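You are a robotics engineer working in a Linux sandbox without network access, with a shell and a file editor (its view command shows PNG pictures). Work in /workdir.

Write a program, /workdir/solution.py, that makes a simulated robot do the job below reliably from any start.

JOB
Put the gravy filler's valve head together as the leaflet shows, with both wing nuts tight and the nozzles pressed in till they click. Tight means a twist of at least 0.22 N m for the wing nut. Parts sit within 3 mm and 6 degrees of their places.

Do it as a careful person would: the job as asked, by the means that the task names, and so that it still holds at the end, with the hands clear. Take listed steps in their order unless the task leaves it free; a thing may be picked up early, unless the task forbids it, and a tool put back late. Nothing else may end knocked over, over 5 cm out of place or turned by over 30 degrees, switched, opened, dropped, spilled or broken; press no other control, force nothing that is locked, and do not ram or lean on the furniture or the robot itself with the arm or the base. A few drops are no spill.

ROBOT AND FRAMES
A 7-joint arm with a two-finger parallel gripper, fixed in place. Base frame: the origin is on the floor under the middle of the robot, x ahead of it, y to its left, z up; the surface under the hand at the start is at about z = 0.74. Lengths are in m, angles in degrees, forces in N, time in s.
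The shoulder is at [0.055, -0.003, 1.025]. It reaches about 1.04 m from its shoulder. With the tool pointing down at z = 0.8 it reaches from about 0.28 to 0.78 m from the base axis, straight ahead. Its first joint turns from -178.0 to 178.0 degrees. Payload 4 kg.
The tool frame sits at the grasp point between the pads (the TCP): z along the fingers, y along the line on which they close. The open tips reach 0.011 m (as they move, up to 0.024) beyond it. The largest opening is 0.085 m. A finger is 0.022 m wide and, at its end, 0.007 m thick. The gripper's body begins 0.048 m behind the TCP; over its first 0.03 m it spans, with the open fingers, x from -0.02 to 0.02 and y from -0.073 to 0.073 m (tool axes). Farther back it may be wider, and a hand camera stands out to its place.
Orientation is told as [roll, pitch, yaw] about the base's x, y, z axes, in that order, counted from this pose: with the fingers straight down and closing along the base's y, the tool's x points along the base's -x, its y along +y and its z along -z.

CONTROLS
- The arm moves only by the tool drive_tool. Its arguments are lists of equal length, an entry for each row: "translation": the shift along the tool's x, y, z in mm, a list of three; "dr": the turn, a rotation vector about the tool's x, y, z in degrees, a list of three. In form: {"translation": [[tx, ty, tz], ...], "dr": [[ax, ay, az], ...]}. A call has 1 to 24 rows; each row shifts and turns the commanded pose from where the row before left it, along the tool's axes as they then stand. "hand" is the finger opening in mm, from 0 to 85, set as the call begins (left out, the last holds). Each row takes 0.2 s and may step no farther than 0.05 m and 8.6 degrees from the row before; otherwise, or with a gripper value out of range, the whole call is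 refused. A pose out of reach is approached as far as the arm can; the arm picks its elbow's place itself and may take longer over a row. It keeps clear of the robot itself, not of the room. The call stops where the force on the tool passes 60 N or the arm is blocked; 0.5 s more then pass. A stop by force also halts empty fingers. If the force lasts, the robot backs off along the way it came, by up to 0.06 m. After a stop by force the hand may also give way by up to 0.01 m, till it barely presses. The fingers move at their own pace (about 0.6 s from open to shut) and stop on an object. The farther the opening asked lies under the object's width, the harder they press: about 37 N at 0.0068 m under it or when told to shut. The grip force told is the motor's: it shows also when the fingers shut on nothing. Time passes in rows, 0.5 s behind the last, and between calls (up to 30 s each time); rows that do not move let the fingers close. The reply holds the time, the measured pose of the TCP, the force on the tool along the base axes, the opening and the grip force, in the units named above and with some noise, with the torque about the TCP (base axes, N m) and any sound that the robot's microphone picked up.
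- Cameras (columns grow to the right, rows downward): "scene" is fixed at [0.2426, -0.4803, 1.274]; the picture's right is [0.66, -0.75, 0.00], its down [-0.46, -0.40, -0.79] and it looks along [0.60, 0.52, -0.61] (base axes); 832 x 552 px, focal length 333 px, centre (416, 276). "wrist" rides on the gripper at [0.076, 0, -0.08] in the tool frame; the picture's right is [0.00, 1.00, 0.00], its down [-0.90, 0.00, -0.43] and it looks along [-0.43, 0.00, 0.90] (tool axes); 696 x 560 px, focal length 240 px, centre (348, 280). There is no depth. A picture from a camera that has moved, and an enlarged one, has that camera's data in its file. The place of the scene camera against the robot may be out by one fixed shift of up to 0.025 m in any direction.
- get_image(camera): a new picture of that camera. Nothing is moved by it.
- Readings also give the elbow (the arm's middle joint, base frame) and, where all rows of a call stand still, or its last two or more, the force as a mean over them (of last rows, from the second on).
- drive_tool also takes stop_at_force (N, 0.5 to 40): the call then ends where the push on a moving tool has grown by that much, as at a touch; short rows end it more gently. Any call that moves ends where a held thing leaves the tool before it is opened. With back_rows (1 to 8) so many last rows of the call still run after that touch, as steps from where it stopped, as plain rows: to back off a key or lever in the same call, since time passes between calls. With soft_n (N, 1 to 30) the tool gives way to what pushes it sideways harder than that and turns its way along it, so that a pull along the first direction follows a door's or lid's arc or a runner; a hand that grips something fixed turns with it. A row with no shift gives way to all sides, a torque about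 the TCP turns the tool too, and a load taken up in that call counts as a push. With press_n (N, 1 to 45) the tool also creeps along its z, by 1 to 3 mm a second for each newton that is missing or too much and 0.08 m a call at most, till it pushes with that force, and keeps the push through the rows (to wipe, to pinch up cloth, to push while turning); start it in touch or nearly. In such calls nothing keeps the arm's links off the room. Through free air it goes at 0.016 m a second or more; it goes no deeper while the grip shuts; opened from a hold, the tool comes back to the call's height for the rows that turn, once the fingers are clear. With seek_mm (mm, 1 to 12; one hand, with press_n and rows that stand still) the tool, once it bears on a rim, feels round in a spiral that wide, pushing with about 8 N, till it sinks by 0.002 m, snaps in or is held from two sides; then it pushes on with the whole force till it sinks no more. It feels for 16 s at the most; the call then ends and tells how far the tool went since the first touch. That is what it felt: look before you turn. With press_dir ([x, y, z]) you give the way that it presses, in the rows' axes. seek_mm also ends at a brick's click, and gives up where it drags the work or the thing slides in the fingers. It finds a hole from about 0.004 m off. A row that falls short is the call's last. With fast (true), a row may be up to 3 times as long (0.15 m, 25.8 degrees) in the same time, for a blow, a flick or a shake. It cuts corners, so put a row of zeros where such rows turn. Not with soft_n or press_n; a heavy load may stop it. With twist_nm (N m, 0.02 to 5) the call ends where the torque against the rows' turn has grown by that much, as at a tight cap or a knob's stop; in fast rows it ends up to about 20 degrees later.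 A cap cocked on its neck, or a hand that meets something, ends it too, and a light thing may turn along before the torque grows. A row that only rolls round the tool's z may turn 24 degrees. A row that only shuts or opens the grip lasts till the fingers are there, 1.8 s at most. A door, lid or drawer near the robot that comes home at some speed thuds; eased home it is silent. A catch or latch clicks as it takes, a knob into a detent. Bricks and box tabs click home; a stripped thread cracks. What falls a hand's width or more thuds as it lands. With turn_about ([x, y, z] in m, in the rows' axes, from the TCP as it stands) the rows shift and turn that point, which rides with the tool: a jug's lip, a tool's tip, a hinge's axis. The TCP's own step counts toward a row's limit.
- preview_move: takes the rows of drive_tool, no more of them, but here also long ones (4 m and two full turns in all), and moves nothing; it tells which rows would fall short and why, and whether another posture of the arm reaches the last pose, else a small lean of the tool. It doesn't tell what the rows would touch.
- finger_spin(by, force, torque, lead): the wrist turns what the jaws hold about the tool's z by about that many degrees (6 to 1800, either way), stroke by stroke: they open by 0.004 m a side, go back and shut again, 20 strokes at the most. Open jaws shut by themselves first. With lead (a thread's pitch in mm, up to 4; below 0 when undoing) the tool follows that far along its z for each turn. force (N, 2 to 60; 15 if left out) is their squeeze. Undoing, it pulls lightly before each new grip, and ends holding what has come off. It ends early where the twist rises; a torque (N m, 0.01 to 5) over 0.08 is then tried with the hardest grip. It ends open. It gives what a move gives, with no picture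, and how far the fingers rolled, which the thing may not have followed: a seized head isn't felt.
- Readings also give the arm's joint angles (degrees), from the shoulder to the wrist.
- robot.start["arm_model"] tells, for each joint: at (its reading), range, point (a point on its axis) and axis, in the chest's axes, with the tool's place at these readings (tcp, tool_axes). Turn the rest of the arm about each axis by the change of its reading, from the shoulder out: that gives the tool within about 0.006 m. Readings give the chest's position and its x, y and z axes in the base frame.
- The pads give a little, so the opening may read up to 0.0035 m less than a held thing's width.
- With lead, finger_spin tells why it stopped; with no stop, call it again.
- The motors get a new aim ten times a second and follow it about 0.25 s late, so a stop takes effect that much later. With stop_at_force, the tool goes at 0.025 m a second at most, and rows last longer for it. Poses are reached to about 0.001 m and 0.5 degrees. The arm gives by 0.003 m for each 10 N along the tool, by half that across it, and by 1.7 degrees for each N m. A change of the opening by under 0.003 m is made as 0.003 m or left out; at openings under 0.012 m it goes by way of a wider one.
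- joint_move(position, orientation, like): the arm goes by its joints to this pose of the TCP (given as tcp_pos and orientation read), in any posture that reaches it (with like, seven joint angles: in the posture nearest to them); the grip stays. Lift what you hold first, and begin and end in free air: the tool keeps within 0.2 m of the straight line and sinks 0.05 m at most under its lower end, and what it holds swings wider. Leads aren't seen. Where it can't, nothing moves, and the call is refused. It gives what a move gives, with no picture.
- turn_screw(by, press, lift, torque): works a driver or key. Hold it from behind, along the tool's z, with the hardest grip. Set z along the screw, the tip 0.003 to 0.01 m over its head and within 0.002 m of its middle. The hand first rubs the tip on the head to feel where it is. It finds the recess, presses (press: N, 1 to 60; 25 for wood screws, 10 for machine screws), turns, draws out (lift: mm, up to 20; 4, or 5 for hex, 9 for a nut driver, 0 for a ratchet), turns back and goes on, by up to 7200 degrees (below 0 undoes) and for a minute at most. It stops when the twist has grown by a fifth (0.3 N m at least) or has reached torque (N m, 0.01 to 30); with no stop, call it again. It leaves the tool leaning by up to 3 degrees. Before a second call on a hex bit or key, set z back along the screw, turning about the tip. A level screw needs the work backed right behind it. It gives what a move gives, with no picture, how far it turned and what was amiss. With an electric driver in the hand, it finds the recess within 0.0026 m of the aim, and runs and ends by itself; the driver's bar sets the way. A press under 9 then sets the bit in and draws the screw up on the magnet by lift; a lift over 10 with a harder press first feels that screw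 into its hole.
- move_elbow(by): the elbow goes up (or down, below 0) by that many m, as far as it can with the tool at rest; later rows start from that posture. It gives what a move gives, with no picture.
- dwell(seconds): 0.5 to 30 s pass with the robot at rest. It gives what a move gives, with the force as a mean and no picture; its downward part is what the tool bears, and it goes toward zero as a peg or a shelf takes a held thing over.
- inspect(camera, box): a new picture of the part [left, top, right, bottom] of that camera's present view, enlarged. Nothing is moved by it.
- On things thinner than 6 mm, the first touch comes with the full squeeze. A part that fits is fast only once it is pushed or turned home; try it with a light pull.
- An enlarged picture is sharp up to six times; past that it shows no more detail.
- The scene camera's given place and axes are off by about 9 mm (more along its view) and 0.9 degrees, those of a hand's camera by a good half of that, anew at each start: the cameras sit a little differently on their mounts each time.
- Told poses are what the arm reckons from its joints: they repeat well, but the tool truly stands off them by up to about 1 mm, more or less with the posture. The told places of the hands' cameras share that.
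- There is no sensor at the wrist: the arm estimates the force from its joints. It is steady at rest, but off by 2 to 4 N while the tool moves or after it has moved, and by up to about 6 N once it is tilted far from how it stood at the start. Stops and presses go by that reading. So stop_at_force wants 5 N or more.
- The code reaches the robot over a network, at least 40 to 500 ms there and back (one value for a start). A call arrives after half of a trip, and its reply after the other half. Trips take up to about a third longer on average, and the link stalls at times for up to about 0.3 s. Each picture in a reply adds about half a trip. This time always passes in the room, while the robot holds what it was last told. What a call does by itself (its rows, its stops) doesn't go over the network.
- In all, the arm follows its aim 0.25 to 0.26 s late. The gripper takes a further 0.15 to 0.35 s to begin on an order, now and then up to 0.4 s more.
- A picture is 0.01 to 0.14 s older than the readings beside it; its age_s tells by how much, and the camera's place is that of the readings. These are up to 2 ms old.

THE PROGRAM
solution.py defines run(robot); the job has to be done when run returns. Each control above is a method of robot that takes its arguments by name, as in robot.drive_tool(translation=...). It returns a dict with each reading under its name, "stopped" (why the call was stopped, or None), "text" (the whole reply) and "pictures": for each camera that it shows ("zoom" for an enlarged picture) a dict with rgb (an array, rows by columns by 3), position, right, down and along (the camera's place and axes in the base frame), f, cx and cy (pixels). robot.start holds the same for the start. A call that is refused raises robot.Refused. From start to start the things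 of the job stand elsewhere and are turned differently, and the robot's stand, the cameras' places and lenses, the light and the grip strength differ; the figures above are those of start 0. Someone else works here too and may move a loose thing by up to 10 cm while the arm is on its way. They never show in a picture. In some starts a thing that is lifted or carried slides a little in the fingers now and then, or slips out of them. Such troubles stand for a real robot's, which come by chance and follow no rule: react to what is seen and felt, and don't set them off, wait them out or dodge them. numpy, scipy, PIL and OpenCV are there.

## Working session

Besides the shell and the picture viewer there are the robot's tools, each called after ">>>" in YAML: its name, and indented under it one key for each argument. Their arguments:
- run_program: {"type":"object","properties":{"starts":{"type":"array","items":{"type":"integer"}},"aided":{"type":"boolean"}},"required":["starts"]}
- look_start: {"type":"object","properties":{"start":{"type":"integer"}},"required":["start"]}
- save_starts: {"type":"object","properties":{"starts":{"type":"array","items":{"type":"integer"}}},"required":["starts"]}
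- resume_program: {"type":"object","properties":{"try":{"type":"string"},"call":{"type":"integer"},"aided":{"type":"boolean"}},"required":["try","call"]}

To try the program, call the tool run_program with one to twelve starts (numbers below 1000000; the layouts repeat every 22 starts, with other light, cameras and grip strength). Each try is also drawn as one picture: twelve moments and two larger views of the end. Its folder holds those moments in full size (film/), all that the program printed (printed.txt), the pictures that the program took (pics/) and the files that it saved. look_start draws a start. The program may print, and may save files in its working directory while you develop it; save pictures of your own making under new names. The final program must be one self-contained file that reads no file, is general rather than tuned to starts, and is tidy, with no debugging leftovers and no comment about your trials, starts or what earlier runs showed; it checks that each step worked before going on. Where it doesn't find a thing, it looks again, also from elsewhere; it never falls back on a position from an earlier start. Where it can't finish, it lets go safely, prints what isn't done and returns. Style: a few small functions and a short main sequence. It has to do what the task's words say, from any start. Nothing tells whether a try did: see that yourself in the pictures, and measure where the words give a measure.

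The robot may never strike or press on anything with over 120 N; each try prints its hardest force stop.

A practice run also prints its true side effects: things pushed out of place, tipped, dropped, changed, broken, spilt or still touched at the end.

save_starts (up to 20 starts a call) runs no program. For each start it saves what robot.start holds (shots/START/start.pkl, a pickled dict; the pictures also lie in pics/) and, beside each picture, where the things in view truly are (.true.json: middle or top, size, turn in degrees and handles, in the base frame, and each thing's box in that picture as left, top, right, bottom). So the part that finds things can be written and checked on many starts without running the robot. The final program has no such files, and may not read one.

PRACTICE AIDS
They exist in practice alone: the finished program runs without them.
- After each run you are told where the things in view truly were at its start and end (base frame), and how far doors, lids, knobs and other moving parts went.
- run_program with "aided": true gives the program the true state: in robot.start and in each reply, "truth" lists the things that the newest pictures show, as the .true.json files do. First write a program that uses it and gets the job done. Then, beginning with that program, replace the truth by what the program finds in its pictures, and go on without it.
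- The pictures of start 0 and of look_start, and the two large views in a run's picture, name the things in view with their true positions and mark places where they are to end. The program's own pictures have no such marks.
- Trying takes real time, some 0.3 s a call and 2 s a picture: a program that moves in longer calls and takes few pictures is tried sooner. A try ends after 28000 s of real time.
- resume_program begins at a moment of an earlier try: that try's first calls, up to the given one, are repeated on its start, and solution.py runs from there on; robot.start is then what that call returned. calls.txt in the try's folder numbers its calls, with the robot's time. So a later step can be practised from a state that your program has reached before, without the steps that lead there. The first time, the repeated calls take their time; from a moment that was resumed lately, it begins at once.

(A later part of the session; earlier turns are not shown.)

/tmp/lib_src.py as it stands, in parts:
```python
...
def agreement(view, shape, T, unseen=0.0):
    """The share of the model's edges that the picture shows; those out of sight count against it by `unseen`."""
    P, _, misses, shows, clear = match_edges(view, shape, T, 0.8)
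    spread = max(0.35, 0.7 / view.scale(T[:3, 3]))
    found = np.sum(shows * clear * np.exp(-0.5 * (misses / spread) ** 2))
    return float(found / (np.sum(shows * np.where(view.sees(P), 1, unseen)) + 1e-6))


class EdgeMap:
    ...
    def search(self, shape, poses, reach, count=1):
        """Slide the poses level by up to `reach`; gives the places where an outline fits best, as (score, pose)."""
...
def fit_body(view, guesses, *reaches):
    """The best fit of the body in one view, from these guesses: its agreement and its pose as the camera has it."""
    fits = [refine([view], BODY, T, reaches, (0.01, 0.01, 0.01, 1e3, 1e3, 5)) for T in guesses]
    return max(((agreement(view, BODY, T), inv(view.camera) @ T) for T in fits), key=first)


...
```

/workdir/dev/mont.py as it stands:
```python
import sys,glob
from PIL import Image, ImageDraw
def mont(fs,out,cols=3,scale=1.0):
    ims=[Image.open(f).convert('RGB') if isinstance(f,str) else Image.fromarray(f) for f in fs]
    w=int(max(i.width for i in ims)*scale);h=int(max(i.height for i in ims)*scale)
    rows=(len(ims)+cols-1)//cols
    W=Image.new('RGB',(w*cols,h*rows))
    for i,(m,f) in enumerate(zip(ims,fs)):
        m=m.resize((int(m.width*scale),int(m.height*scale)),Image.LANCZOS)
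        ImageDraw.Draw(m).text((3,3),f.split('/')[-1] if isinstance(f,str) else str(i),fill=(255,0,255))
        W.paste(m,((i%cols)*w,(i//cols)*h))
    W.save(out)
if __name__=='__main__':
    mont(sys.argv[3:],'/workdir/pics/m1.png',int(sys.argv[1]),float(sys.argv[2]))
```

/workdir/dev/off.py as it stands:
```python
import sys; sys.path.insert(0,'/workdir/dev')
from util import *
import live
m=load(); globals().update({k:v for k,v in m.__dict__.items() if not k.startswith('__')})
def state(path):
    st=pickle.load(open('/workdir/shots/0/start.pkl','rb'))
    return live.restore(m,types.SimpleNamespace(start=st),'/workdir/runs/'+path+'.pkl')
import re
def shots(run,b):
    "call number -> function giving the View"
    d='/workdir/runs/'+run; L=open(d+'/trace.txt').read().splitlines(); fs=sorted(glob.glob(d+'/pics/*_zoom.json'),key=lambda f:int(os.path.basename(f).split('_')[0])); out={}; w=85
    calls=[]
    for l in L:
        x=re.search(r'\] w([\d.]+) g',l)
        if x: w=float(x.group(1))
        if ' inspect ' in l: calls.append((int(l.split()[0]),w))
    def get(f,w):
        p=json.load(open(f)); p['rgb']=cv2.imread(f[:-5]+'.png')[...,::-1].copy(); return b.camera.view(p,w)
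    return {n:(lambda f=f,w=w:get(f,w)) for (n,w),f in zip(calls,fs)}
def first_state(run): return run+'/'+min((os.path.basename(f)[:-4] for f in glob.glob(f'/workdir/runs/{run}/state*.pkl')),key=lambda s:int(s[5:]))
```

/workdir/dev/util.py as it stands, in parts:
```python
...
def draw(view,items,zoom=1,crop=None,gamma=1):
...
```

```bash
cd /workdir/runs && for s in 47 57; do echo == $s; cut -c1-230 024_start$s/log.txt | tail -n 32; done; grep -h "relook" 024_*/log.txt | cut -c1-150 | head -70
```

```text
== 47
c841  sweep [-190, 210, 15]
c844  sweep [-190, 50, 15]
c847  sweep [-190, -110, 15]
c850  sweep [-380, 370, 15]
c853  sweep [-380, 210, 15]
c856  sweep [-380, 50, 15]
c859  sweep [-380, -110, 15]
c862  sweep [380, 210, 15]
c865  sweep [380, 50, 15]
c868  sweep [190, 210, 15]
c871  sweep [380, -110, 15]
c874  sweep [190, 50, 15]
c877  sweep [0, 210, 15]
c880  sweep [190, -110, 15]
c883  sweep [380, -270, 15]
c892  sweep [190, -270, 15]
c907  sweep [0, -270, 15]
c922  sweep [0, -110, 15]
c925  sweep [-190, -270, 15]
c946  sweep [-380, -270, 15]
c955  sweep [-380, -110, 15]
c958  sweep [-190, -110, 15]
c961  sweep [-570, -270, 15]
c970  sweep [-570, -110, 15]
c973  sweep [-570, 50, 15]
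c982  sweep [-570, 210, 15]
c991  sweep [-380, 210, 15]
c994  sweep [-380, 50, 15]
c997  sweep [-190, 210, 15]
c1000  sweep [-190, 50, 15]
c1003  sweep [0, 50, 15]
c1005 END cpu 301 MB 356
== 57
c1889  sweep [-380, 210, 15]
c1892  sweep [380, 370, 15]
c1895  sweep [570, 50, 15]
c1898  sweep [570, -110, 15]
c1901  sweep [570, 210, 15]
c1904  sweep [-380, 370, 15]
c1907  sweep [570, 370, 15]
c1910  sweep [0, 50, 15]
c1913  sweep [0, -110, 15]
c1916  sweep [190, 50, 15]
c1919  sweep [190, -110, 15]
c1922  sweep [0, 210, 15]
c1925  sweep [190, 210, 15]
c1928  sweep [-190, 50, 15]
c1931  sweep [-190, -110, 15]
c1934  sweep [0, -270, 15]
c1937  sweep [190, -270, 15]
c1940  sweep [-190, 210, 15]
c1943  sweep [380, 50, 15]
c1946  sweep [380, -110, 15]
c1949  sweep [-190, -270, 15]
c1952  sweep [380, 210, 15]
c1955  sweep [380, -270, 15]
c1958  sweep [-380, 50, 15]
c1961  sweep [-380, -110, 15]
c1964  sweep [-380, 210, 15]
c1967  sweep [-380, -270, 15]
c1970  sweep [-570, 50, 15]
c1973  sweep [-570, -110, 15]
c1976  sweep [-570, 210, 15]
c1979  sweep [-570, -270, 15]
c1981 END cpu 670 MB 359
c195   relook []
c334   relook []
c573   relook []
c681   relook []
c904   relook [('wing nut', 0.43, np.True_, [-0.4, 0.2, -0.0])]
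c1322   relook []
c213   relook [('valve seat', 0.39, np.False_, [0.3, 2.4, 11.2])]
c411   relook []
c519   relook []
c726   relook []
c942   relook [('wing nut', 0.43, np.True_, [0.1, 0.0, 1.1])]
c1351   relook []
c216   relook []
c333   relook []
c495   relook []
c603   relook []
c785   relook [('wing nut', 0.44, np.True_, [0.3, 0.1, 0.8])]
c1195   relook []
c206   relook []
c315   relook []
c540   relook []
c637   relook []
c841   relook [('wing nut', 0.43, np.True_, [0.3, -0.2, 0.3])]
c1237   relook []
c191   relook []
c288   relook []
c482   relook []
c632   relook []
c191   relook []
c288   relook []
c486   relook []
c547   relook []
c806   relook []
c988   relook [('wing nut', 0.4, np.True_, [-0.1, 0.2, 0.7])]
c1445   relook []
c198   relook []
c336   relook []
c475   relook []
c582   relook []
c764   relook [('wing nut', 0.39, np.True_, [-0.1, 0.2, 0.6])]
c1156   relook []
c191   relook [('valve seat', 0.36, np.False_, [-0.2, 3.0, 11.2])]
c293   relook []
c510   relook []
c648   relook []
c923   relook [('wing nut', 0.39, np.True_, [-0.2, 0.1, 0.6])]
c1339   relook []
c214   relook []
c329   relook []
c603   relook []
c742   relook []
c910   relook [('wing nut', 0.39, np.True_, [0.2, -0.3, 0.3])]
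c1320   relook []
c192   relook []
c318   relook []
c596   relook []
c1060   relook []
c1368   relook [('wing nut', 0.37, np.True_, [-0.1, 0.5, 0.1])]
c1727   relook []
c196   relook []
c294   relook []
c502   relook []
c688   relook []
c192   relook [('valve seat', 0.36, np.False_, [0.0, 2.9, 10.0])]
c289   relook []
c463   relook []
c596   relook []
c827   relook [('wing nut', 0.54, np.True_, [0.1, -0.3, 0.1])]
c1193   relook []
```

```bash
cd /workdir/runs && for s in 59 60; do echo == $s; cut -c1-330 024_start$s/log.txt | head -n 2;  done; grep -h "^c[0-9]* body\|bench" 024_*/log.txt | cut -c1-120; grep -n "tube" 024_start59/log.txt | cut -c1-160 | head -50; tail -n 22 024_start60/log.txt | cut -c1-200
```

```text
== 59
c1  jump
c31 body [548.75, -48.65, 741.17] -89.97 12s
== 60
c1  jump
c31 body [550.25, -100.04, 740.35] -89.99 12s
c31 body [548.82, 50.34, 740.66] -89.94 12s
c115 bench 47s [0.94, 0.82, 0.87, 1.0, 1.0] [('val', 0.72), ('val', 0.68), ('val', 0.49), ('pop', 0.63), ('pop', 0.63), 
c31 body [600.39, -49.74, 740.18] -90.08 12s
c115 bench 43s [0.94, 0.9, 0.88, 1.0, 1.0] [('val', 0.73), ('val', 0.61), ('val', 0.32), ('pop', 0.7), ('pop', 0.63), ('
c31 body [548.7, 49.58, 740.71] -89.97 12s
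c115 bench 36s [0.94, 0.85, 0.87, 1.0, 0.39] [('val', 0.79), ('val', 0.77), ('val', 0.52), ('pop', 0.61), ('pop', 0.61),
c31 body [549.99, -0.28, 740.19] -90.05 12s
c115 bench 45s [0.94, 0.77, 0.86, 1.0, 1.0] [('val', 0.64), ('val', 0.62), ('val', 0.53), ('pop', 0.61), ('pop', 0.59), 
c31 body [549.71, 0.05, 740.08] -90.04 12s
c115 bench 33s [0.91, 0.78, 0.81, 1.0, 0.41] [('val', 0.72), ('val', 0.71), ('val', 0.64), ('pop', 0.61), ('pop', 0.51),
c31 body [548.91, -201.53, 740.48] -90.1 12s
c115 bench 32s [0.94, 0.77, 0.78, 1.0, 0.52] [('val', 0.71), ('val', 0.47), ('val', 0.47), ('pop', 0.6), ('pop', 0.52), 
c37 body [549.23, -0.16, 740.72] -90.0 12s
c121 bench 40s [0.67, 0.81, 0.82, 1.0, 0.66] [('val', 0.69), ('val', 0.59), ('val', 0.52), ('pop', 0.54), ('pop', 0.52),
c30 body [549.85, -0.79, 740.92] -90.05 12s
c114 bench 48s [0.76, 0.86, 0.89, 1.0, 0.58] [('val', 0.75), ('val', 0.58), ('val', 0.52), ('pop', 0.69), ('pop', 0.67),
c33 body [550.91, 49.94, 739.51] -89.98 12s
c117 bench 43s [0.88, 0.84, 0.85, 1.0, 1.0] [('val', 0.75), ('val', 0.72), ('val', 0.58), ('pop', 0.62), ('pop', 0.39), 
c31 body [546.91, 49.17, 742.95] -90.03 12s
c115 bench 35s [0.67, 0.74, 0.76, 1.0, 0.49] [('val', 0.76), ('val', 0.7), ('val', 0.42), ('pop', 0.68), ('pop', 0.57), 
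c31 body [548.75, -48.65, 741.17] -89.97 12s
c115 bench 49s [0.76, 0.86, 0.84, 1.0, 0.71] [('val', 0.7), ('val', 0.66), ('val', 0.62), ('pop', 0.56), ('pop', 0.54), 
c31 body [550.25, -100.04, 740.35] -89.99 12s
c115 bench 40s [0.65, 0.82, 0.83, 1.0, 1.0] [('val', 0.75), ('val', 0.72), ('val', 0.59), ('pop', 0.64), ('pop', 0.6), (
130:c624 FIND sight tube [548.0, -225.0, 761.0] t 90 s 0.79 true[0.4, -2.1, -1.2] t90 3s
137:c655 FIND sight tube [730.0, -517.0, 766.0] t 0 s 0.69 true[0.9, -2.5, -0.7] t0 3s
144:c679 PROBE sight tube
147:c700 FIND sight tube [840.0, 51.0, 761.0] t 90 s 0.43 true[-290.6, -43.5, 43.8] t0 30s
150:c710 FIND sight tube [911.0, -147.0, 778.0] t 44 s 0.36 true[-221.0, -274.7, 5.1] t0 8s
153:c752 FIND sight tube [854.0, 48.0, 761.0] t 90 s 0.44 true[-305.0, -41.4, 43.8] t0 34s
156:c768 FIND sight tube [860.0, 50.0, 761.0] t 90 s 0.45 true[-311.0, -43.1, 43.8] t0 19s
159:c778 FIND sight tube [862.0, 50.0, 761.0] t 90 s 0.48 true[-313.2, -43.2, 43.8] t0 9s
162:c788 FIND sight tube [865.0, 51.0, 761.0] t 90 s 0.48 true[-315.9, -43.7, 43.8] t0 10s
165:c798 FIND sight tube [866.0, 51.0, 761.0] t 90 s 0.47 true[-316.6, -44.0, 43.8] t0 7s
168:c808 FIND sight tube [868.0, 51.0, 761.0] t 90 s 0.49 true[-319.1, -44.4, 43.8] t0 8s
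171:c818 FIND sight tube [869.0, 51.0, 761.0] t 90 s 0.45 true[-319.9, -44.5, 43.8] t0 6s
174:c828 FIND sight tube [870.0, 52.0, 761.0] t 90 s 0.46 true[-321.2, -45.1, 43.8] t0 7s
177:c838 FIND sight tube [870.0, 52.0, 761.0] t 90 s 0.44 true[-321.3, -45.1, 43.8] t0 6s
180:c850 FIND sight tube [870.0, 52.0, 761.0] t 90 s 0.49 true[-321.3, -45.2, 43.8] t0 5s
183:c860 FIND sight tube [868.0, 52.0, 761.0] t 90 s 0.45 true[-318.9, -44.8, 43.8] t0 6s
186:c870 FIND sight tube [868.0, 52.0, 761.0] t 90 s 0.46 true[-318.8, -45.0, 43.8] t0 6s
189:c880 FIND sight tube [868.0, 52.0, 761.0] t 90 s 0.45 true[-319.3, -44.5, 43.8] t0 7s
192:c890 FIND sight tube [868.0, 52.0, 761.0] t 90 s 0.45 true[-318.8, -44.8, 43.8] t0 7s
195:c900 FIND sight tube [874.0, 53.0, 761.0] t 90 s 0.46 true[-325.4, -46.2, 43.8] t0 6s
198:c912 FIND sight tube [874.0, 53.0, 761.0] t 90 s 0.46 true[-325.3, -46.4, 43.8] t0 7s
201:c922 FIND sight tube [874.0, 53.0, 761.0] t 90 s 0.47 true[-325.3, -46.5, 43.8] t0 7s
204:c932 FIND sight tube [874.0, 53.0, 761.0] t 90 s 0.47 true[-325.2, -46.4, 43.8] t0 8s
207:c944 FIND sight tube [874.0, 54.0, 761.0] t 90 s 0.44 true[-325.2, -46.6, 43.8] t0 7s
210:c954 FIND sight tube [875.0, 53.0, 761.0] t 90 s 0.46 true[-325.9, -46.2, 43.8] t0 6s
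213:c964 FIND sight tube [875.0, 53.0, 761.0] t 90 s 0.47 true[-325.8, -46.5, 43.8] t0 7s
216:c974 FIND sight tube [875.0, 54.0, 761.0] t 90 s 0.47 true[-325.7, -46.5, 43.8] t0 9s
219:c984 FIND sight tube [878.0, 54.0, 761.0] t 90 s 0.47 true[-328.6, -47.2, 43.8] t0 8s
222:c1000 FIND sight tube [878.0, 54.0, 761.0] t 90 s 0.47 true[-328.9, -47.3, 43.8] t0 18s
225:c1010 FIND sight tube [875.0, 54.0, 761.0] t 90 s 0.46 true[-326.1, -46.7, 43.8] t0 6s
228:c1022 FIND sight tube [875.0, 54.0, 761.0] t 90 s 0.47 true[-326.1, -46.6, 43.8] t0 4s
c1406  sweep [190, -110, 15]
c1409  sweep [0, 210, 15]
c1412  sweep [190, 210, 15]
c1415  sweep [-190, 50, 15]
c1418  sweep [-190, -110, 15]
c1421  sweep [0, -270, 15]
c1424  sweep [190, -270, 15]
c1427  sweep [-190, 210, 15]
c1430  sweep [380, 50, 15]
c1433  sweep [380, -110, 15]
c1436  sweep [-190, -270, 15]
c1439  sweep [380, 210, 15]
c1442  sweep [380, -270, 15]
c1445  sweep [-380, 50, 15]
c1448  sweep [-380, -110, 15]
c1451  sweep [-380, 210, 15]
c1454  sweep [-380, -270, 15]
c1457  sweep [-570, 50, 15]
c1460  sweep [-570, -110, 15]
c1463  sweep [-570, 210, 15]
c1466  sweep [-570, -270, 15]
c1468 END cpu 394 MB 354
```

```bash
cd /workdir/runs && grep -n -v sweep 024_start47/log.txt | tail -n 22 | cut -c1-200; ls 024_start47/v*.jpg | tail -8; echo; grep -v sweep 024_start60/log.txt | tail -n 22 | cut -c1-200; ls 024_start60/v*.jpg | tail -8; echo;  grep -v sweep 024_start57/log.txt | tail -n 30 | cut -c1-200; ls 024_start57/v*.jpg | tail -14
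```

```text
124:c586    scores first 0.43 nominal 0.35 best 0.35
125:c586  hand True agree 0.35 d [-0.3, -0.2, -0.2] pitch -0.3 true [14.2, 13.7, -29.7]
126:c588  insert True [-0.5, -0.3, -0.1] [-0.4, -1.0, 5.0] 
127:c593  placed True agree 0.45 [-0.7, -0.1, -0.0] true[-0.7, -0.1, 0.4] t0
128:c599 FIND sight tube [629.0, -329.0, 783.0] t 0 s 0.57 true[0.5, 0.2, 0.4] t0 3s
129:c599  plan w 40 tilts 0 0 open 52 52 cost 0.38 0.0 to [550.0, 0.0, 805.0] 0 0s
130:c607  take True agree 0.42 moved [-0.11, 0.17, 0.0] w 40.0
131:c616    scores first 0.42 nominal 0.29 best 0.29
132:c616  hand True agree 0.29 d [0.6, -0.2, 0.6] pitch -0.4 true [15.3, 14.6, -28.3]
133:c618  insert True [-0.1, -0.2, 1.0] [-1.3, -0.8, 6.0] 
134:c623  placed True agree 0.41 [-0.7, 0.1, -0.0] true[-0.7, -0.1, 0.4] t0
135:c623 PROBE sight tube
136:c626  placed True agree 0.39 [-1.0, -0.1, 0.1] true[-0.7, -0.1, 0.4] t0
137:c632   relook []
138:c638 FIND sight tube [801.0, -300.0, 760.0] t 90 s 0.37 true[0.3, -0.6, -0.1] t90 1s
139:c638  plan w 40 tilts 60 30 open 52 52 cost 1.38 0.25 to [550.0, -56.0, 805.0] 0 0s
140:c646  take True agree 0.31 moved [0.07, 0.1, -0.0] w 39.2
141:c654    scores first 0.36 nominal 0.23 best 0.27
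142:c654  hand True agree 0.27 d [-4.9, 0.0, 7.9] pitch 11.0 true [-4.0, 13.2, -32.7]
143:c656  insert True [-0.1, -0.4, 0.1] [-1.0, -1.5, 4.8] 
144:c661  placed False agree 0.25 [-0.3, -0.5, 0.1] true[-0.7, -1.1, -0.6] t180
217:c1005 END cpu 301 MB 356
024_start47/v072_take.jpg
024_start47/v073_hand.jpg
024_start47/v074_placed.jpg
024_start47/v075_placed.jpg
024_start47/v076_find.jpg
024_start47/v077_take.jpg
024_start47/v078_hand.jpg
024_start47/v079_placed.jpg

c1161 FIND nozzle [371.0, -311.0, 753.0] t 90 s 0.8 true[284.0, 61.7, -0.8] t90 2s
c1161  plan w 25 tilts 38 52 open 37 37 cost 0.89 0.77 to [550.0, -100.0, 860.0] 0 0s
c1169  take True agree 0.82 moved [0.16, -0.14, 0.02] w 25.0
c1177    scores first 0.78 nominal 0.77 best 0.77
c1177  hand True agree 0.77 d [0.0, -0.2, 0.0] pitch -0.9 true [-216.7, 104.2, -23.4]
c1179  insert True [0.1, -0.1, 0.7] [-1.2, -2.7, 5.9] 
c1184  placed True agree 0.5 [0.4, 0.1, 0.0] true[104.8, -149.0, -108.3] t90
c1184 PROBE nozzle
c1187  placed True agree 0.73 [0.1, 0.3, 0.0] true[104.8, -149.0, -108.3] t90
c1193   relook []
c1199 FIND nozzle [655.0, -249.0, 753.0] t 90 s 0.75 true[-0.0, -0.0, -0.8] t90 2s
c1199  plan w 25 tilts 0 0 open 37 37 cost 0.43 4.28 to [420.0, -220.0, 753.0] 90 8s
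c1207  take True agree 0.89 moved [0.01, 0.07, 0.0] w 25.0
c1214  set down True
c1220 FIND nozzle [416.0, -215.0, 753.0] t 90 s 0.78 true[-0.1, 0.2, -0.8] t90 2s
c1220  plan w 25 tilts 45 45 open 37 37 cost 1.22 0.56 to [550.0, -156.0, 860.0] 0 0s
c1228  take True agree 0.75 moved [-0.14, 0.36, 0.02] w 24.3
c1237    scores first 0.82 nominal 0.78 best 0.78
c1237  hand True agree 0.78 d [0.6, 0.2, 0.4] pitch 0.0 true [30.0, 16.3, -13.4]
c1239  insert True [0.1, -0.5, 0.3] [0.6, -0.9, 3.9] 
c1244  placed False agree 0.23 [-0.1, -0.1, -0.0] true[-2.3, -1.0, 1.7] t7
c1468 END cpu 394 MB 354
024_start60/v102_placed.jpg
024_start60/v103_placed.jpg
024_start60/v104_find.jpg
024_start60/v105_take.jpg
024_start60/v106_find.jpg
024_start60/v107_take.jpg
024_start60/v108_hand.jpg
024_start60/v109_placed.jpg

c1622  screw 240 True yaw 78
c1631  screw 240 True yaw 19
c1640  screw 240 True yaw 75
c1650  gauge 1.4 at [548.4, 154.6, 114.6] yaw 52 true[1.6, 1.4, -4.5] t0 true[2.1, 0.8, -2.9] t0
c1660  gauge 1.37 at [548.2, -56.8, 115.0] yaw 101 true[1.8, 0.8, -4.9] t0 true[2.1, 0.8, -2.9] t0
c1666 FIND nozzle [322.0, -33.0, 755.0] t 90 s 0.67 true[66.5, -209.5, -3.4] t90 4s
c1666  plan w 25 tilts 45 45 open 37 37 cost 1.41 0.56 to [547.0, 105.0, 863.0] 0 1s
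c1674  take True agree 0.3 moved [0.05, 0.02, -0.01] w 24.4
c1682    scores first 0.77 nominal 0.75 best 0.75
c1682  hand True agree 0.75 d [-0.1, 0.1, -0.3] pitch -0.0 true [-360.5, -157.5, -133.4]
c1684  insert True [-0.4, 0.1, -1.8] [-0.8, -0.2, 1.0] 
c1689  placed True agree 0.57 [-0.0, -0.7, -0.0] true[-158.9, -348.2, -110.9] t90
c1695 FIND nozzle [374.0, -49.0, 755.0] t 90 s 0.69 true[14.1, -194.2, -3.4] t90 3s
c1695  plan w 25 tilts 45 45 open 37 37 cost 1.61 0.56 to [547.0, 49.0, 863.0] 0 0s
c1703  take True agree 0.31 moved [0.05, 0.02, -0.0] w 24.9
c1711    scores first 0.64 nominal 0.62 best 0.62
c1711  hand True agree 0.62 d [0.2, 0.2, -0.2] pitch -1.4 true [-321.4, -157.7, -93.6]
c1713  insert True [0.1, 0.2, -1.6] [-2.1, 3.2, -0.1] 
c1718  placed True agree 0.28 [0.3, 0.3, 0.0] true[-158.9, -292.2, -110.9] t90
c1718 PROBE nozzle
c1721  placed False agree 0.19 [-0.1, 0.0, 0.0] true[-158.9, -292.2, -110.9] t90
c1727   relook []
c1733 FIND nozzle [386.0, -242.0, 755.0] t 90 s 0.71 true[1.7, -0.7, -3.4] t90 3s
c1733  plan w 25 tilts 37 52 open 37 37 cost 0.89 0.77 to [547.0, -7.0, 863.0] 0 1s
c1741  take True agree 0.44 moved [0.06, -0.02, -0.01] w 24.9
c1750    scores first 0.75 nominal 0.75 best 0.75
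c1750  hand True agree 0.75 d [0.6, 0.1, 0.3] pitch -0.0 true [35.6, 14.4, -4.1]
c1752  insert True [0.4, 0.1, -1.0] [-0.5, 1.9, 0.7] 
c1757  placed False agree 0.2 [0.0, 0.1, 0.0] true[-10.9, 31.8, -9.9] t109
c1981 END cpu 670 MB 359
024_start57/v167_gauge.jpg
024_start57/v168_find.jpg
024_start57/v169_take.jpg
024_start57/v170_hand.jpg
024_start57/v171_placed.jpg
024_start57/v172_find.jpg
024_start57/v173_take.jpg
024_start57/v174_hand.jpg
024_start57/v175_placed.jpg
024_start57/v176_placed.jpg
024_start57/v177_find.jpg
024_start57/v178_take.jpg
024_start57/v179_hand.jpg
024_start57/v180_placed.jpg
```

```bash
cd /workdir/runs && python ../dev/mont.py 3 0.8 024_start47/v078_hand.jpg 024_start47/v079_placed.jpg 024_start60/v109_placed.jpg 024_start57/v175_placed.jpg 024_start57/v176_placed.jpg 024_start57/v180_placed.jpg
```

```text
(no output)
```

View /workdir/pics/m1.png

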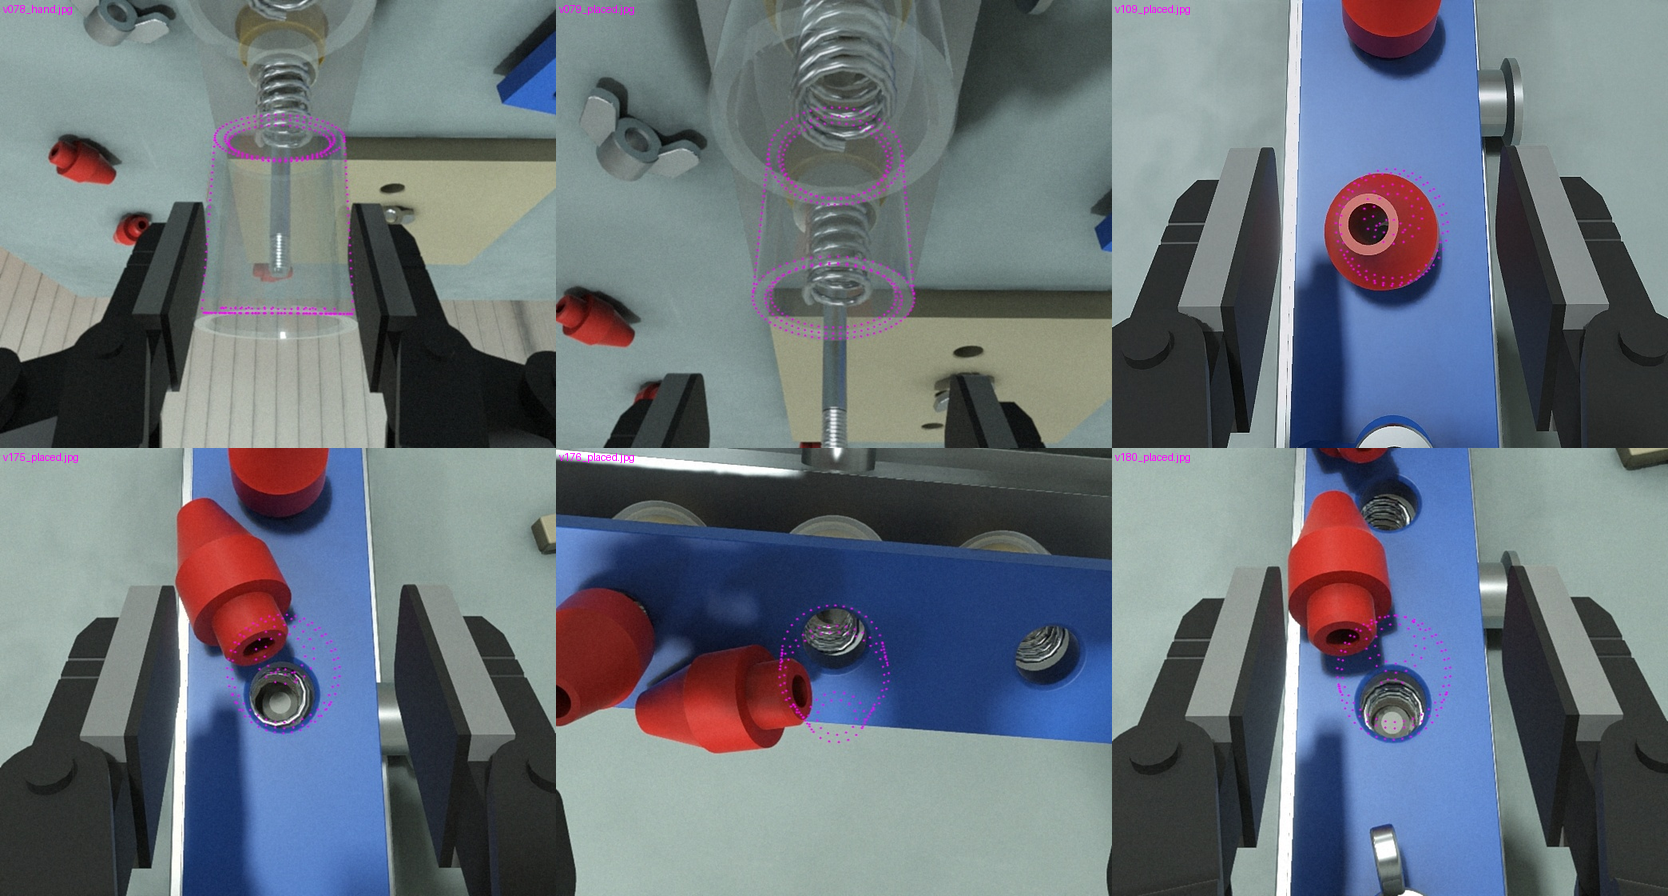

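```bash
cd /workdir && cat dev/rec.py; head -40 runs/024_start57/trace.txt | cut -c1-200; ls runs/024_start57/pics | head -30; cat runs/024_start57/printed.txt | head
```

```text
import time,pickle,sys
import numpy as np
class Rec:
    "robot proxy: logs every call to trace.txt"
    def __init__(s,r): s._r=r; s.start=r.start; s.Refused=r.Refused; s.f=open('trace.txt','w'); s.n=0; s.t0=time.time()
    def __getattr__(s,k):
        fn=getattr(s._r,k)
        def call(**kw):
            s.n+=1; r=fn(**kw)
            a={x:(len(y) if x=='translation' else np.round(y,2).tolist() if not isinstance(y,str) else y) for x,y in kw.items() if x!='dr'}
            if 'tcp_pos' in r:
                extra=[l for l in r['text'].split('\n') if l.split(':')[0] not in ('time_s','tcp_pos','orientation','contact_force','wrist_torque','width','gripper_force','joint angles','elbow','chest position','chest axes','mean force',"joints allow a turn about the tool's z of",'') and len(l)<300]
                s.f.write(f"{s.n} w{time.time()-s.t0:.0f} t{r['time_s']:.0f} {k} {a} p{np.round(1000*np.array(r['tcp_pos']),1).tolist()} o{r['orientation']} F{r['contact_force']} M{r['wrist_torque']} w{r['width']*1000:.1f} g{r['gripper_force']} q{np.round(r['joint angles']).astype(int).tolist()} {' | '.join(extra)}\n")
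            else: s.f.write(f"{s.n} w{time.time()-s.t0:.0f} {k} {a} {r.get('text','')[:200] if k=='preview_move' else ''}\n")
            s.f.flush(); return r
        return call
1 w8 t8 joint_move {'position': [0.47, -0.02, 1.13], 'orientation': [0.0, 22.0, 178.03], 'like': [-2.49, -2.63, 0.0, 98.46, -0.22, 62.17, 0.58]} p[468.6, -16.6, 1126.1] o[0.3, 22.0, 178.0] F[-1.1, 1.6
2 w11 t9 drive_tool {'translation': 2, 'hand': 85} p[468.6, -16.5, 1126.4] o[0.3, 22.0, 178.1] F[-0.8, 1.3, 0.5] M[-0.23, -0.05, -0.05] w85.1 g0.0 q[4, -3, 6, 99, 1, 62, 0] 
3 w12 t10 dwell {'seconds': 0.8} p[468.6, -16.5, 1126.3] o[0.3, 22.0, 178.1] F[-0.7, 1.5, 0.6] M[-0.25, -0.04, -0.04] w85.1 g0.0 q[4, -3, 6, 99, 1, 62, 0] 
4 w14 inspect {'camera': 'wrist', 'box': [0.0, 0.0, 696.0, 560.0]} 
5 w21 t15 drive_tool {'translation': 5} p[484.5, 36.9, 996.8] o[0.0, 14.8, -175.4] F[-0.6, 2.2, 0.7] M[-0.3, -0.14, -0.08] w85.1 g0.1 q[7, 9, 3, 108, -1, 48, 0] 
6 w24 t16 dwell {'seconds': 0.8} p[483.7, 36.7, 996.5] o[-0.1, 14.9, -175.5] F[-1.3, 2.5, 1.0] M[-0.32, -0.22, -0.1] w85.1 g0.1 q[7, 9, 3, 108, -1, 48, 0] 
7 w26 inspect {'camera': 'wrist', 'box': [216.5, 112.16, 480.13, 324.28]} 
8 w31 t19 drive_tool {'translation': 6} p[484.5, -132.5, 936.5] o[-0.1, 10.0, 174.4] F[-0.6, 1.9, -0.2] M[-0.36, -0.01, -0.04] w85.1 g0.2 q[-12, 19, 9, 107, -8, 45, 20] 
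9 w32 t21 dwell {'seconds': 0.8} p[484.4, -132.4, 936.5] o[0.1, 10.0, 174.4] F[-0.3, 2.7, -0.2] M[-0.48, 0.01, -0.07] w85.1 g0.1 q[-12, 19, 9, 107, -8, 45, 20] 
10 w34 inspect {'camera': 'wrist', 'box': [41.4, 108.36, 313.27, 327.11]} 
11 w44 t25 drive_tool {'translation': 13} p[423.4, 100.4, 930.2] o[-0.2, 35.2, 124.0] F[1.6, 0.9, -1.2] M[-0.31, 0.08, -0.19] w85.1 g0.0 q[90, 34, 68, 119, 5, 42, -87] 
12 w45 t26 drive_tool {'translation': 1} p[423.6, 99.9, 901.1] o[-0.2, 35.1, 124.1] F[2.7, 1.6, 1.9] M[-0.2, 0.36, -0.14] w85.1 g0.1 q[87, 37, 64, 121, 3, 38, -88] 
13 w47 t28 dwell {'seconds': 0.8} p[423.6, 100.2, 900.9] o[-0.2, 35.1, 124.1] F[3.0, 1.4, 2.0] M[-0.14, 0.41, -0.18] w85.1 g0.1 q[87, 37, 64, 121, 3, 38, -87] 
14 w49 inspect {'camera': 'wrist', 'box': [119.88, 93.97, 430.6, 343.97]} 
15 w58 t32 drive_tool {'translation': 13} p[639.6, -26.9, 949.8] o[0.2, -10.0, 54.2] F[-1.0, -2.0, -1.1] M[0.21, -0.11, 0.03] w85.1 g0.1 q[18, 44, 51, 73, -44, 78, -92] 
16 w61 t34 dwell {'seconds': 0.8} p[639.8, -26.7, 950.0] o[0.1, -9.9, 54.3] F[-0.3, -2.0, -0.9] M[0.19, -0.05, 0.04] w85.1 g0.0 q[18, 44, 51, 73, -44, 78, -92] 
17 w62 inspect {'camera': 'wrist', 'box': [294.37, 98.86, 594.37, 340.24]} 
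18 w68 t40 drive_tool {'translation': 19} p[578.1, 43.7, 930.0] o[0.0, -20.2, -175.6] F[-0.9, 0.6, 2.6] M[-0.21, -0.3, -0.1] w85.1 g0.1 q[14, 51, 24, 55, -15, 98, 10] 
19 w70 t40 drive_tool {'translation': 1} p[577.1, 43.9, 911.8] o[-0.1, -20.0, -175.7] F[0.3, -0.3, 0.5] M[-0.18, -0.01, -0.04] w85.1 g0.0 q[14, 51, 23, 57, -15, 95, 10] 
20 w71 t42 dwell {'seconds': 0.8} p[577.2, 43.4, 912.0] o[-0.1, -19.9, -175.8] F[0.9, -0.2, 0.4] M[-0.23, 0.06, -0.06] w85.1 g0.1 q[14, 51, 23, 57, -15, 94, 10] 
21 w73 inspect {'camera': 'wrist', 'box': [158.65, 67.13, 536.91, 371.48]} 
22 w80 t48 drive_tool {'translation': 19} p[628.8, 121.1, 950.6] o[0.1, -10.2, -45.8] F[1.8, 1.3, -1.4] M[-0.33, 0.17, -0.08] w85.1 g0.1 q[14, 38, -4, 72, 13, 67, 112] 
23 w82 t49 dwell {'seconds': 0.8} p[628.6, 121.2, 950.5] o[0.2, -10.2, -46.0] F[1.6, 1.4, -1.5] M[-0.34, 0.14, -0.08] w85.1 g0.0 q[14, 38, -4, 71, 13, 67, 112] 
24 w84 inspect {'camera': 'wrist', 'box': [99.42, 97.73, 399.42, 339.11]} 
25 w91 t53 drive_tool {'translation': 13} p[432.6, -35.4, 929.9] o[0.0, 35.1, -115.9] F[-0.1, 0.3, 1.3] M[0.06, 0.13, -0.16] w85.1 g0.1 q[-38, 21, -5, 118, -42, 54, 126] 
26 w93 t54 drive_tool {'translation': 1} p[432.8, -35.5, 900.5] o[-0.1, 35.1, -115.8] F[-2.5, 0.8, 1.5] M[-0.26, -0.14, -0.27] w85.1 g0.0 q[-37, 24, -4, 120, -45, 50, 131] 
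27 w94 t56 dwell {'seconds': 0.8} p[433.2, -35.2, 900.8] o[0.0, 35.0, -115.7] F[-2.6, 1.3, 1.4] M[-0.34, -0.19, -0.3] w85.1 g0.0 q[-37, 24, -4, 120, -45, 50, 131] 
28 w95 inspect {'camera': 'wrist', 'box': [265.11, 94.11, 575.83, 344.11]} 
29 w101 t60 drive_tool {'translation': 13} p[460.5, 204.2, 936.1] o[-0.1, 10.0, -166.1] F[-0.6, 0.3, -2.5] M[-0.01, -0.13, -0.07] w85.1 g0.1 q[56, 22, 36, 107, -16, 47, 1] 
30 w103 t62 dwell {'seconds': 0.8} p[459.2, 204.5, 936.1] o[-0.2, 10.0, -165.9] F[-0.1, 0.5, -1.5] M[0.03, -0.02, -0.12] w85.1 g0.1 q[56, 21, 36, 107, -16, 46, 2] 
31 w105 inspect {'camera': 'wrist', 'box': [383.2, 109.05, 655.08, 327.8]} 
32 w117 t67 drive_tool {'translation': 7, 'hand': 85} p[467.3, 41.4, 1127.2] o[-0.2, 22.1, -175.0] F[-0.1, -0.1, -1.6] M[0.09, -0.09, -0.06] w85.1 g0.0 q[52, -5, 42, 100, 5, 62, -6] 
33 w119 t68 dwell {'seconds': 0.8} p[467.0, 42.3, 1126.2] o[0.1, 22.0, -174.8] F[-1.0, 0.5, -0.5] M[0.0, -0.2, -0.08] w85.1 g0.0 q[52, -5, 42, 100, 6, 62, -6] 
34 w120 inspect {'camera': 'wrist', 'box': [0.0, 0.0, 696.0, 560.0]} 
35 w123 t70 drive_tool {'translation': 2, 'hand': 85} p[467.0, 42.3, 1126.3] o[0.1, 22.1, -174.8] F[-1.2, 0.6, -0.4] M[-0.01, -0.2, -0.11] w85.1 g0.2 q[52, -5, 42, 100, 6, 62, -6] 
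36 w124 t72 dwell {'seconds': 0.8} p[467.0, 42.3, 1126.3] o[0.1, 22.1, -174.8] F[-1.1, 0.4, -0.4] M[0.02, -0.19, -0.08] w85.1 g0.1 q[52, -5, 42, 100, 6, 62, -6] 
37 w126 inspect {'camera': 'wrist', 'box': [0.0, 0.0, 696.0, 560.0]} 
38 w129 t74 drive_tool {'translation': 8, 'hand': 85} p[642.5, -37.3, 930.4] o[0.1, 15.2, -177.2] F[-0.2, 1.5, -0.5] M[-0.26, 0.05, -0.09] w85.1 g0.1 q[20, 37, 42, 87, -35, 53, 34] 
39 w130 t76 dwell {'seconds': 0.8} p[642.5, -37.3, 930.4] o[0.0, 15.3, -177.3] F[-1.2, 1.1, -1.2] M[-0.2, -0.12, -0.09] w85.1 g0.1 q[20, 37, 42, 87, -35, 53, 34] 
40 w131 inspect {'camera': 'wrist', 'box': [141.44, 106.43, 443.18, 349.21]} 
000_scene.json
000_scene.png
000_wrist.json
000_wrist.png
005_zoom.json
005_zoom.png
009_zoom.json
009_zoom.png
013_zoom.json
013_zoom.png
018_zoom.json
018_zoom.png
022_zoom.json
022_zoom.png
027_zoom.json
027_zoom.png
031_zoom.json
031_zoom.png
036_zoom.json
036_zoom.png
040_zoom.json
040_zoom.png
044_zoom.json
044_zoom.png
047_zoom.json
047_zoom.png
051_zoom.json
051_zoom.png
055_zoom.json
055_zoom.png
Stopped: no nozzle is left to be seen. Steps not done: nozzle
```

```bash
cd /workdir && for f in runs/02[0-4]_*/log.txt runs/01[5-9]_*/log.txt; do echo -n "$f "; grep -m1 " body " $f || echo; done
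```

```text
runs/020_start0/log.txt c31 body [549.93, 0.13, 740.36] -90.01 11s
runs/020_start1/log.txt c31 body [550.23, 99.85, 739.75] -90.04 11s
runs/020_start10/log.txt c31 body [549.01, 0.38, 740.43] -89.96 11s
runs/020_start11/log.txt c31 body [550.26, 49.32, 739.95] -89.94 11s
runs/020_start3/log.txt c31 body [550.0, -0.38, 740.47] -90.06 11s
runs/020_start9/log.txt c30 body [600.56, -50.15, 740.07] -90.04 11s
runs/021_start1/log.txt 
runs/022_start1/log.txt 
runs/023_start26/log.txt c31 body [548.82, 50.27, 740.77] -89.95 10s
runs/023_start29/log.txt c31 body [550.91, -0.78, 740.23] -90.12 9s
runs/023_start30/log.txt c31 body [551.13, -100.23, 739.42] -89.97 9s
runs/023_start31/log.txt c31 body [600.35, -49.83, 740.2] -90.02 10s
runs/023_start34/log.txt c31 body [199.91, -550.37, 740.33] 179.93 10s
runs/023_start36/log.txt c31 body [548.58, 49.55, 740.71] -90.03 9s
runs/023_start39/log.txt c31 body [550.68, 100.05, 740.5] -90.02 9s
runs/023_start42/log.txt c31 body [550.06, -0.2, 740.05] -90.03 10s
runs/023_start44/log.txt c31 body [550.23, -0.92, 740.16] -90.07 9s
runs/023_start46/log.txt c30 body [550.27, 100.81, 740.47] -90.0 10s
runs/024_start26/log.txt c31 body [548.82, 50.34, 740.66] -89.94 12s
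runs/024_start31/log.txt c31 body [600.39, -49.74, 740.18] -90.08 12s
runs/024_start36/log.txt c31 body [548.7, 49.58, 740.71] -89.97 12s
runs/024_start42/log.txt c31 body [549.99, -0.28, 740.19] -90.05 12s
runs/024_start47/log.txt c31 body [549.71, 0.05, 740.08] -90.04 12s
runs/024_start49/log.txt c31 body [548.91, -201.53, 740.48] -90.1 12s
runs/024_start50/log.txt c37 body [549.23, -0.16, 740.72] -90.0 12s
runs/024_start54/log.txt c30 body [549.85, -0.79, 740.92] -90.05 12s
runs/024_start55/log.txt c33 body [550.91, 49.94, 739.51] -89.98 12s
runs/024_start57/log.txt c31 body [546.91, 49.17, 742.95] -90.03 12s
runs/024_start59/log.txt c31 body [548.75, -48.65, 741.17] -89.97 12s
runs/024_start60/log.txt c31 body [550.25, -100.04, 740.35] -89.99 12s
runs/019_start0/log.txt c31 body [549.95, 0.26, 740.23] -90.0 12s
runs/019_start3/log.txt c31 body [549.95, -0.43, 740.44] -90.08 12s
```

```bash
cd /workdir && cat > dev/t_cal2.py <<'EOF'
from off import *
def calviews(run):
    b=state(first_state(run)); S=shots(run,b); ks=sorted(S); 
    L=open(f'/workdir/runs/{run}/log.txt').read(); n=int(re.search(r'c(\d+) body',L).group(1))
    ks=[k for k in ks if k<=n][-8:]
    return b,[S[k]() for k in ks]
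if __name__=='__main__':
  for run in sys.argv[1:]:
    b,views=calviews(run); e=b.camera.error
    print(run,'body',b.body.p,'err',e[:3,3],Rotation.from_matrix(e[:3,:3]).as_rotvec(degrees=True),'f',b.camera.whole.f)
    ims=[]
    for v in views:
        s,F=fit_body(v,[b.body.T],3,2,1.3,0.9,0.6); T=v.camera@F
        print('  ',round(agreement(v,BODY,b.body.T),2),round(s,2),(T-b.body.T)[:3,3],Rotation.from_matrix(T[:3,:3]@b.body.T[:3,:3].T).as_rotvec(degrees=True))
        ims.append(draw(v,[(BODY,b.body.T)]))
    mont(ims,'/workdir/pics/m1.png',3,0.85)
EOF
cd dev && OMP_NUM_THREADS=1 python t_cal2.py 024_start42 024_start59 024_start57
```

```text
024_start42 body [549.99  -0.28 740.19] err [ -0.97   8.22 -13.15] [ 0.49 -0.11 -0.46] f 240.0
   0.59 0.6 [ 0.14  0.12 -0.35] [ 0.1  -0.07 -0.  ]
   0.7 0.73 [ 0.19  0.38 -0.62] [0.22 0.02 0.03]
   0.71 0.73 [ 0.31  0.05 -0.51] [-0.09 -0.15 -0.02]
   0.75 0.76 [ 0.01  0.15 -0.46] [ 0.   -0.11 -0.06]
   0.67 0.72 [-0.68 -0.05 -0.39] [-0.14  0.58  0.06]
   0.71 0.72 [-0.04 -0.15 -0.08] [-0.22  0.06 -0.01]
   0.73 0.76 [ 0.45  0.18 -0.62] [ 0.13 -0.33  0.09]
   0.72 0.76 [ 0.05 -0.86 -0.81] [-0.27  0.12  0.01]
024_start59 body [548.75 -48.65 741.17] err [-0.75 -3.48  2.91] [0.53 0.18 0.36] f 240.0
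   0.54 0.58 [ 0.11 -0.06 -0.89] [ 0.14 -0.23  0.03]
   0.68 0.8 [ 0.33  1.05 -0.91] [ 0.15 -0.17  0.06]
   0.37 0.73 [-0.19 -0.59 -1.42] [-0.13  0.02 -0.17]
   0.59 0.66 [ 0.01 -0.01  0.37] [0.26 0.25 0.04]
   0.62 0.68 [-0.19  0.02 -0.42] [0.08 0.32 0.06]
   0.58 0.71 [-0.32 -0.59 -0.93] [0.21 0.04 0.06]
   0.6 0.73 [0.55 0.2  0.21] [ 0.3  -0.58  0.  ]
   0.68 0.71 [ 0.09 -0.34 -0.39] [-0.03 -0.28 -0.08]
024_start57 body [546.91  49.17 742.95] err [-3.35  9.3   4.  ] [ 0.11 -0.31  0.56] f 240.0
   0.42 0.61 [-0.43 -0.18 -2.47] [-0.06 -0.02 -0.01]
   0.48 0.68 [-0.3   2.05 -1.95] [ 0.29 -0.08  0.  ]
   0.6 0.75 [ 0.74 -0.51 -0.59] [-0.61 -0.3  -0.14]
   0.65 0.82 [-0.39  0.49 -0.94] [-0.16  0.62 -0.09]
   0.23 0.73 [ 0.97 -0.26 -0.57] [-0.19  0.31 -0.04]
   0.63 0.72 [-0.25 -0.28 -0.83] [ 0.    0.6  -0.03]
   0.3 0.78 [-0.31  1.6  -1.27] [ 0.78 -0.06  0.14]
   0.52 0.74 [ 0.04 -1.82 -1.53] [-0.32 -0.   -0.03]
```

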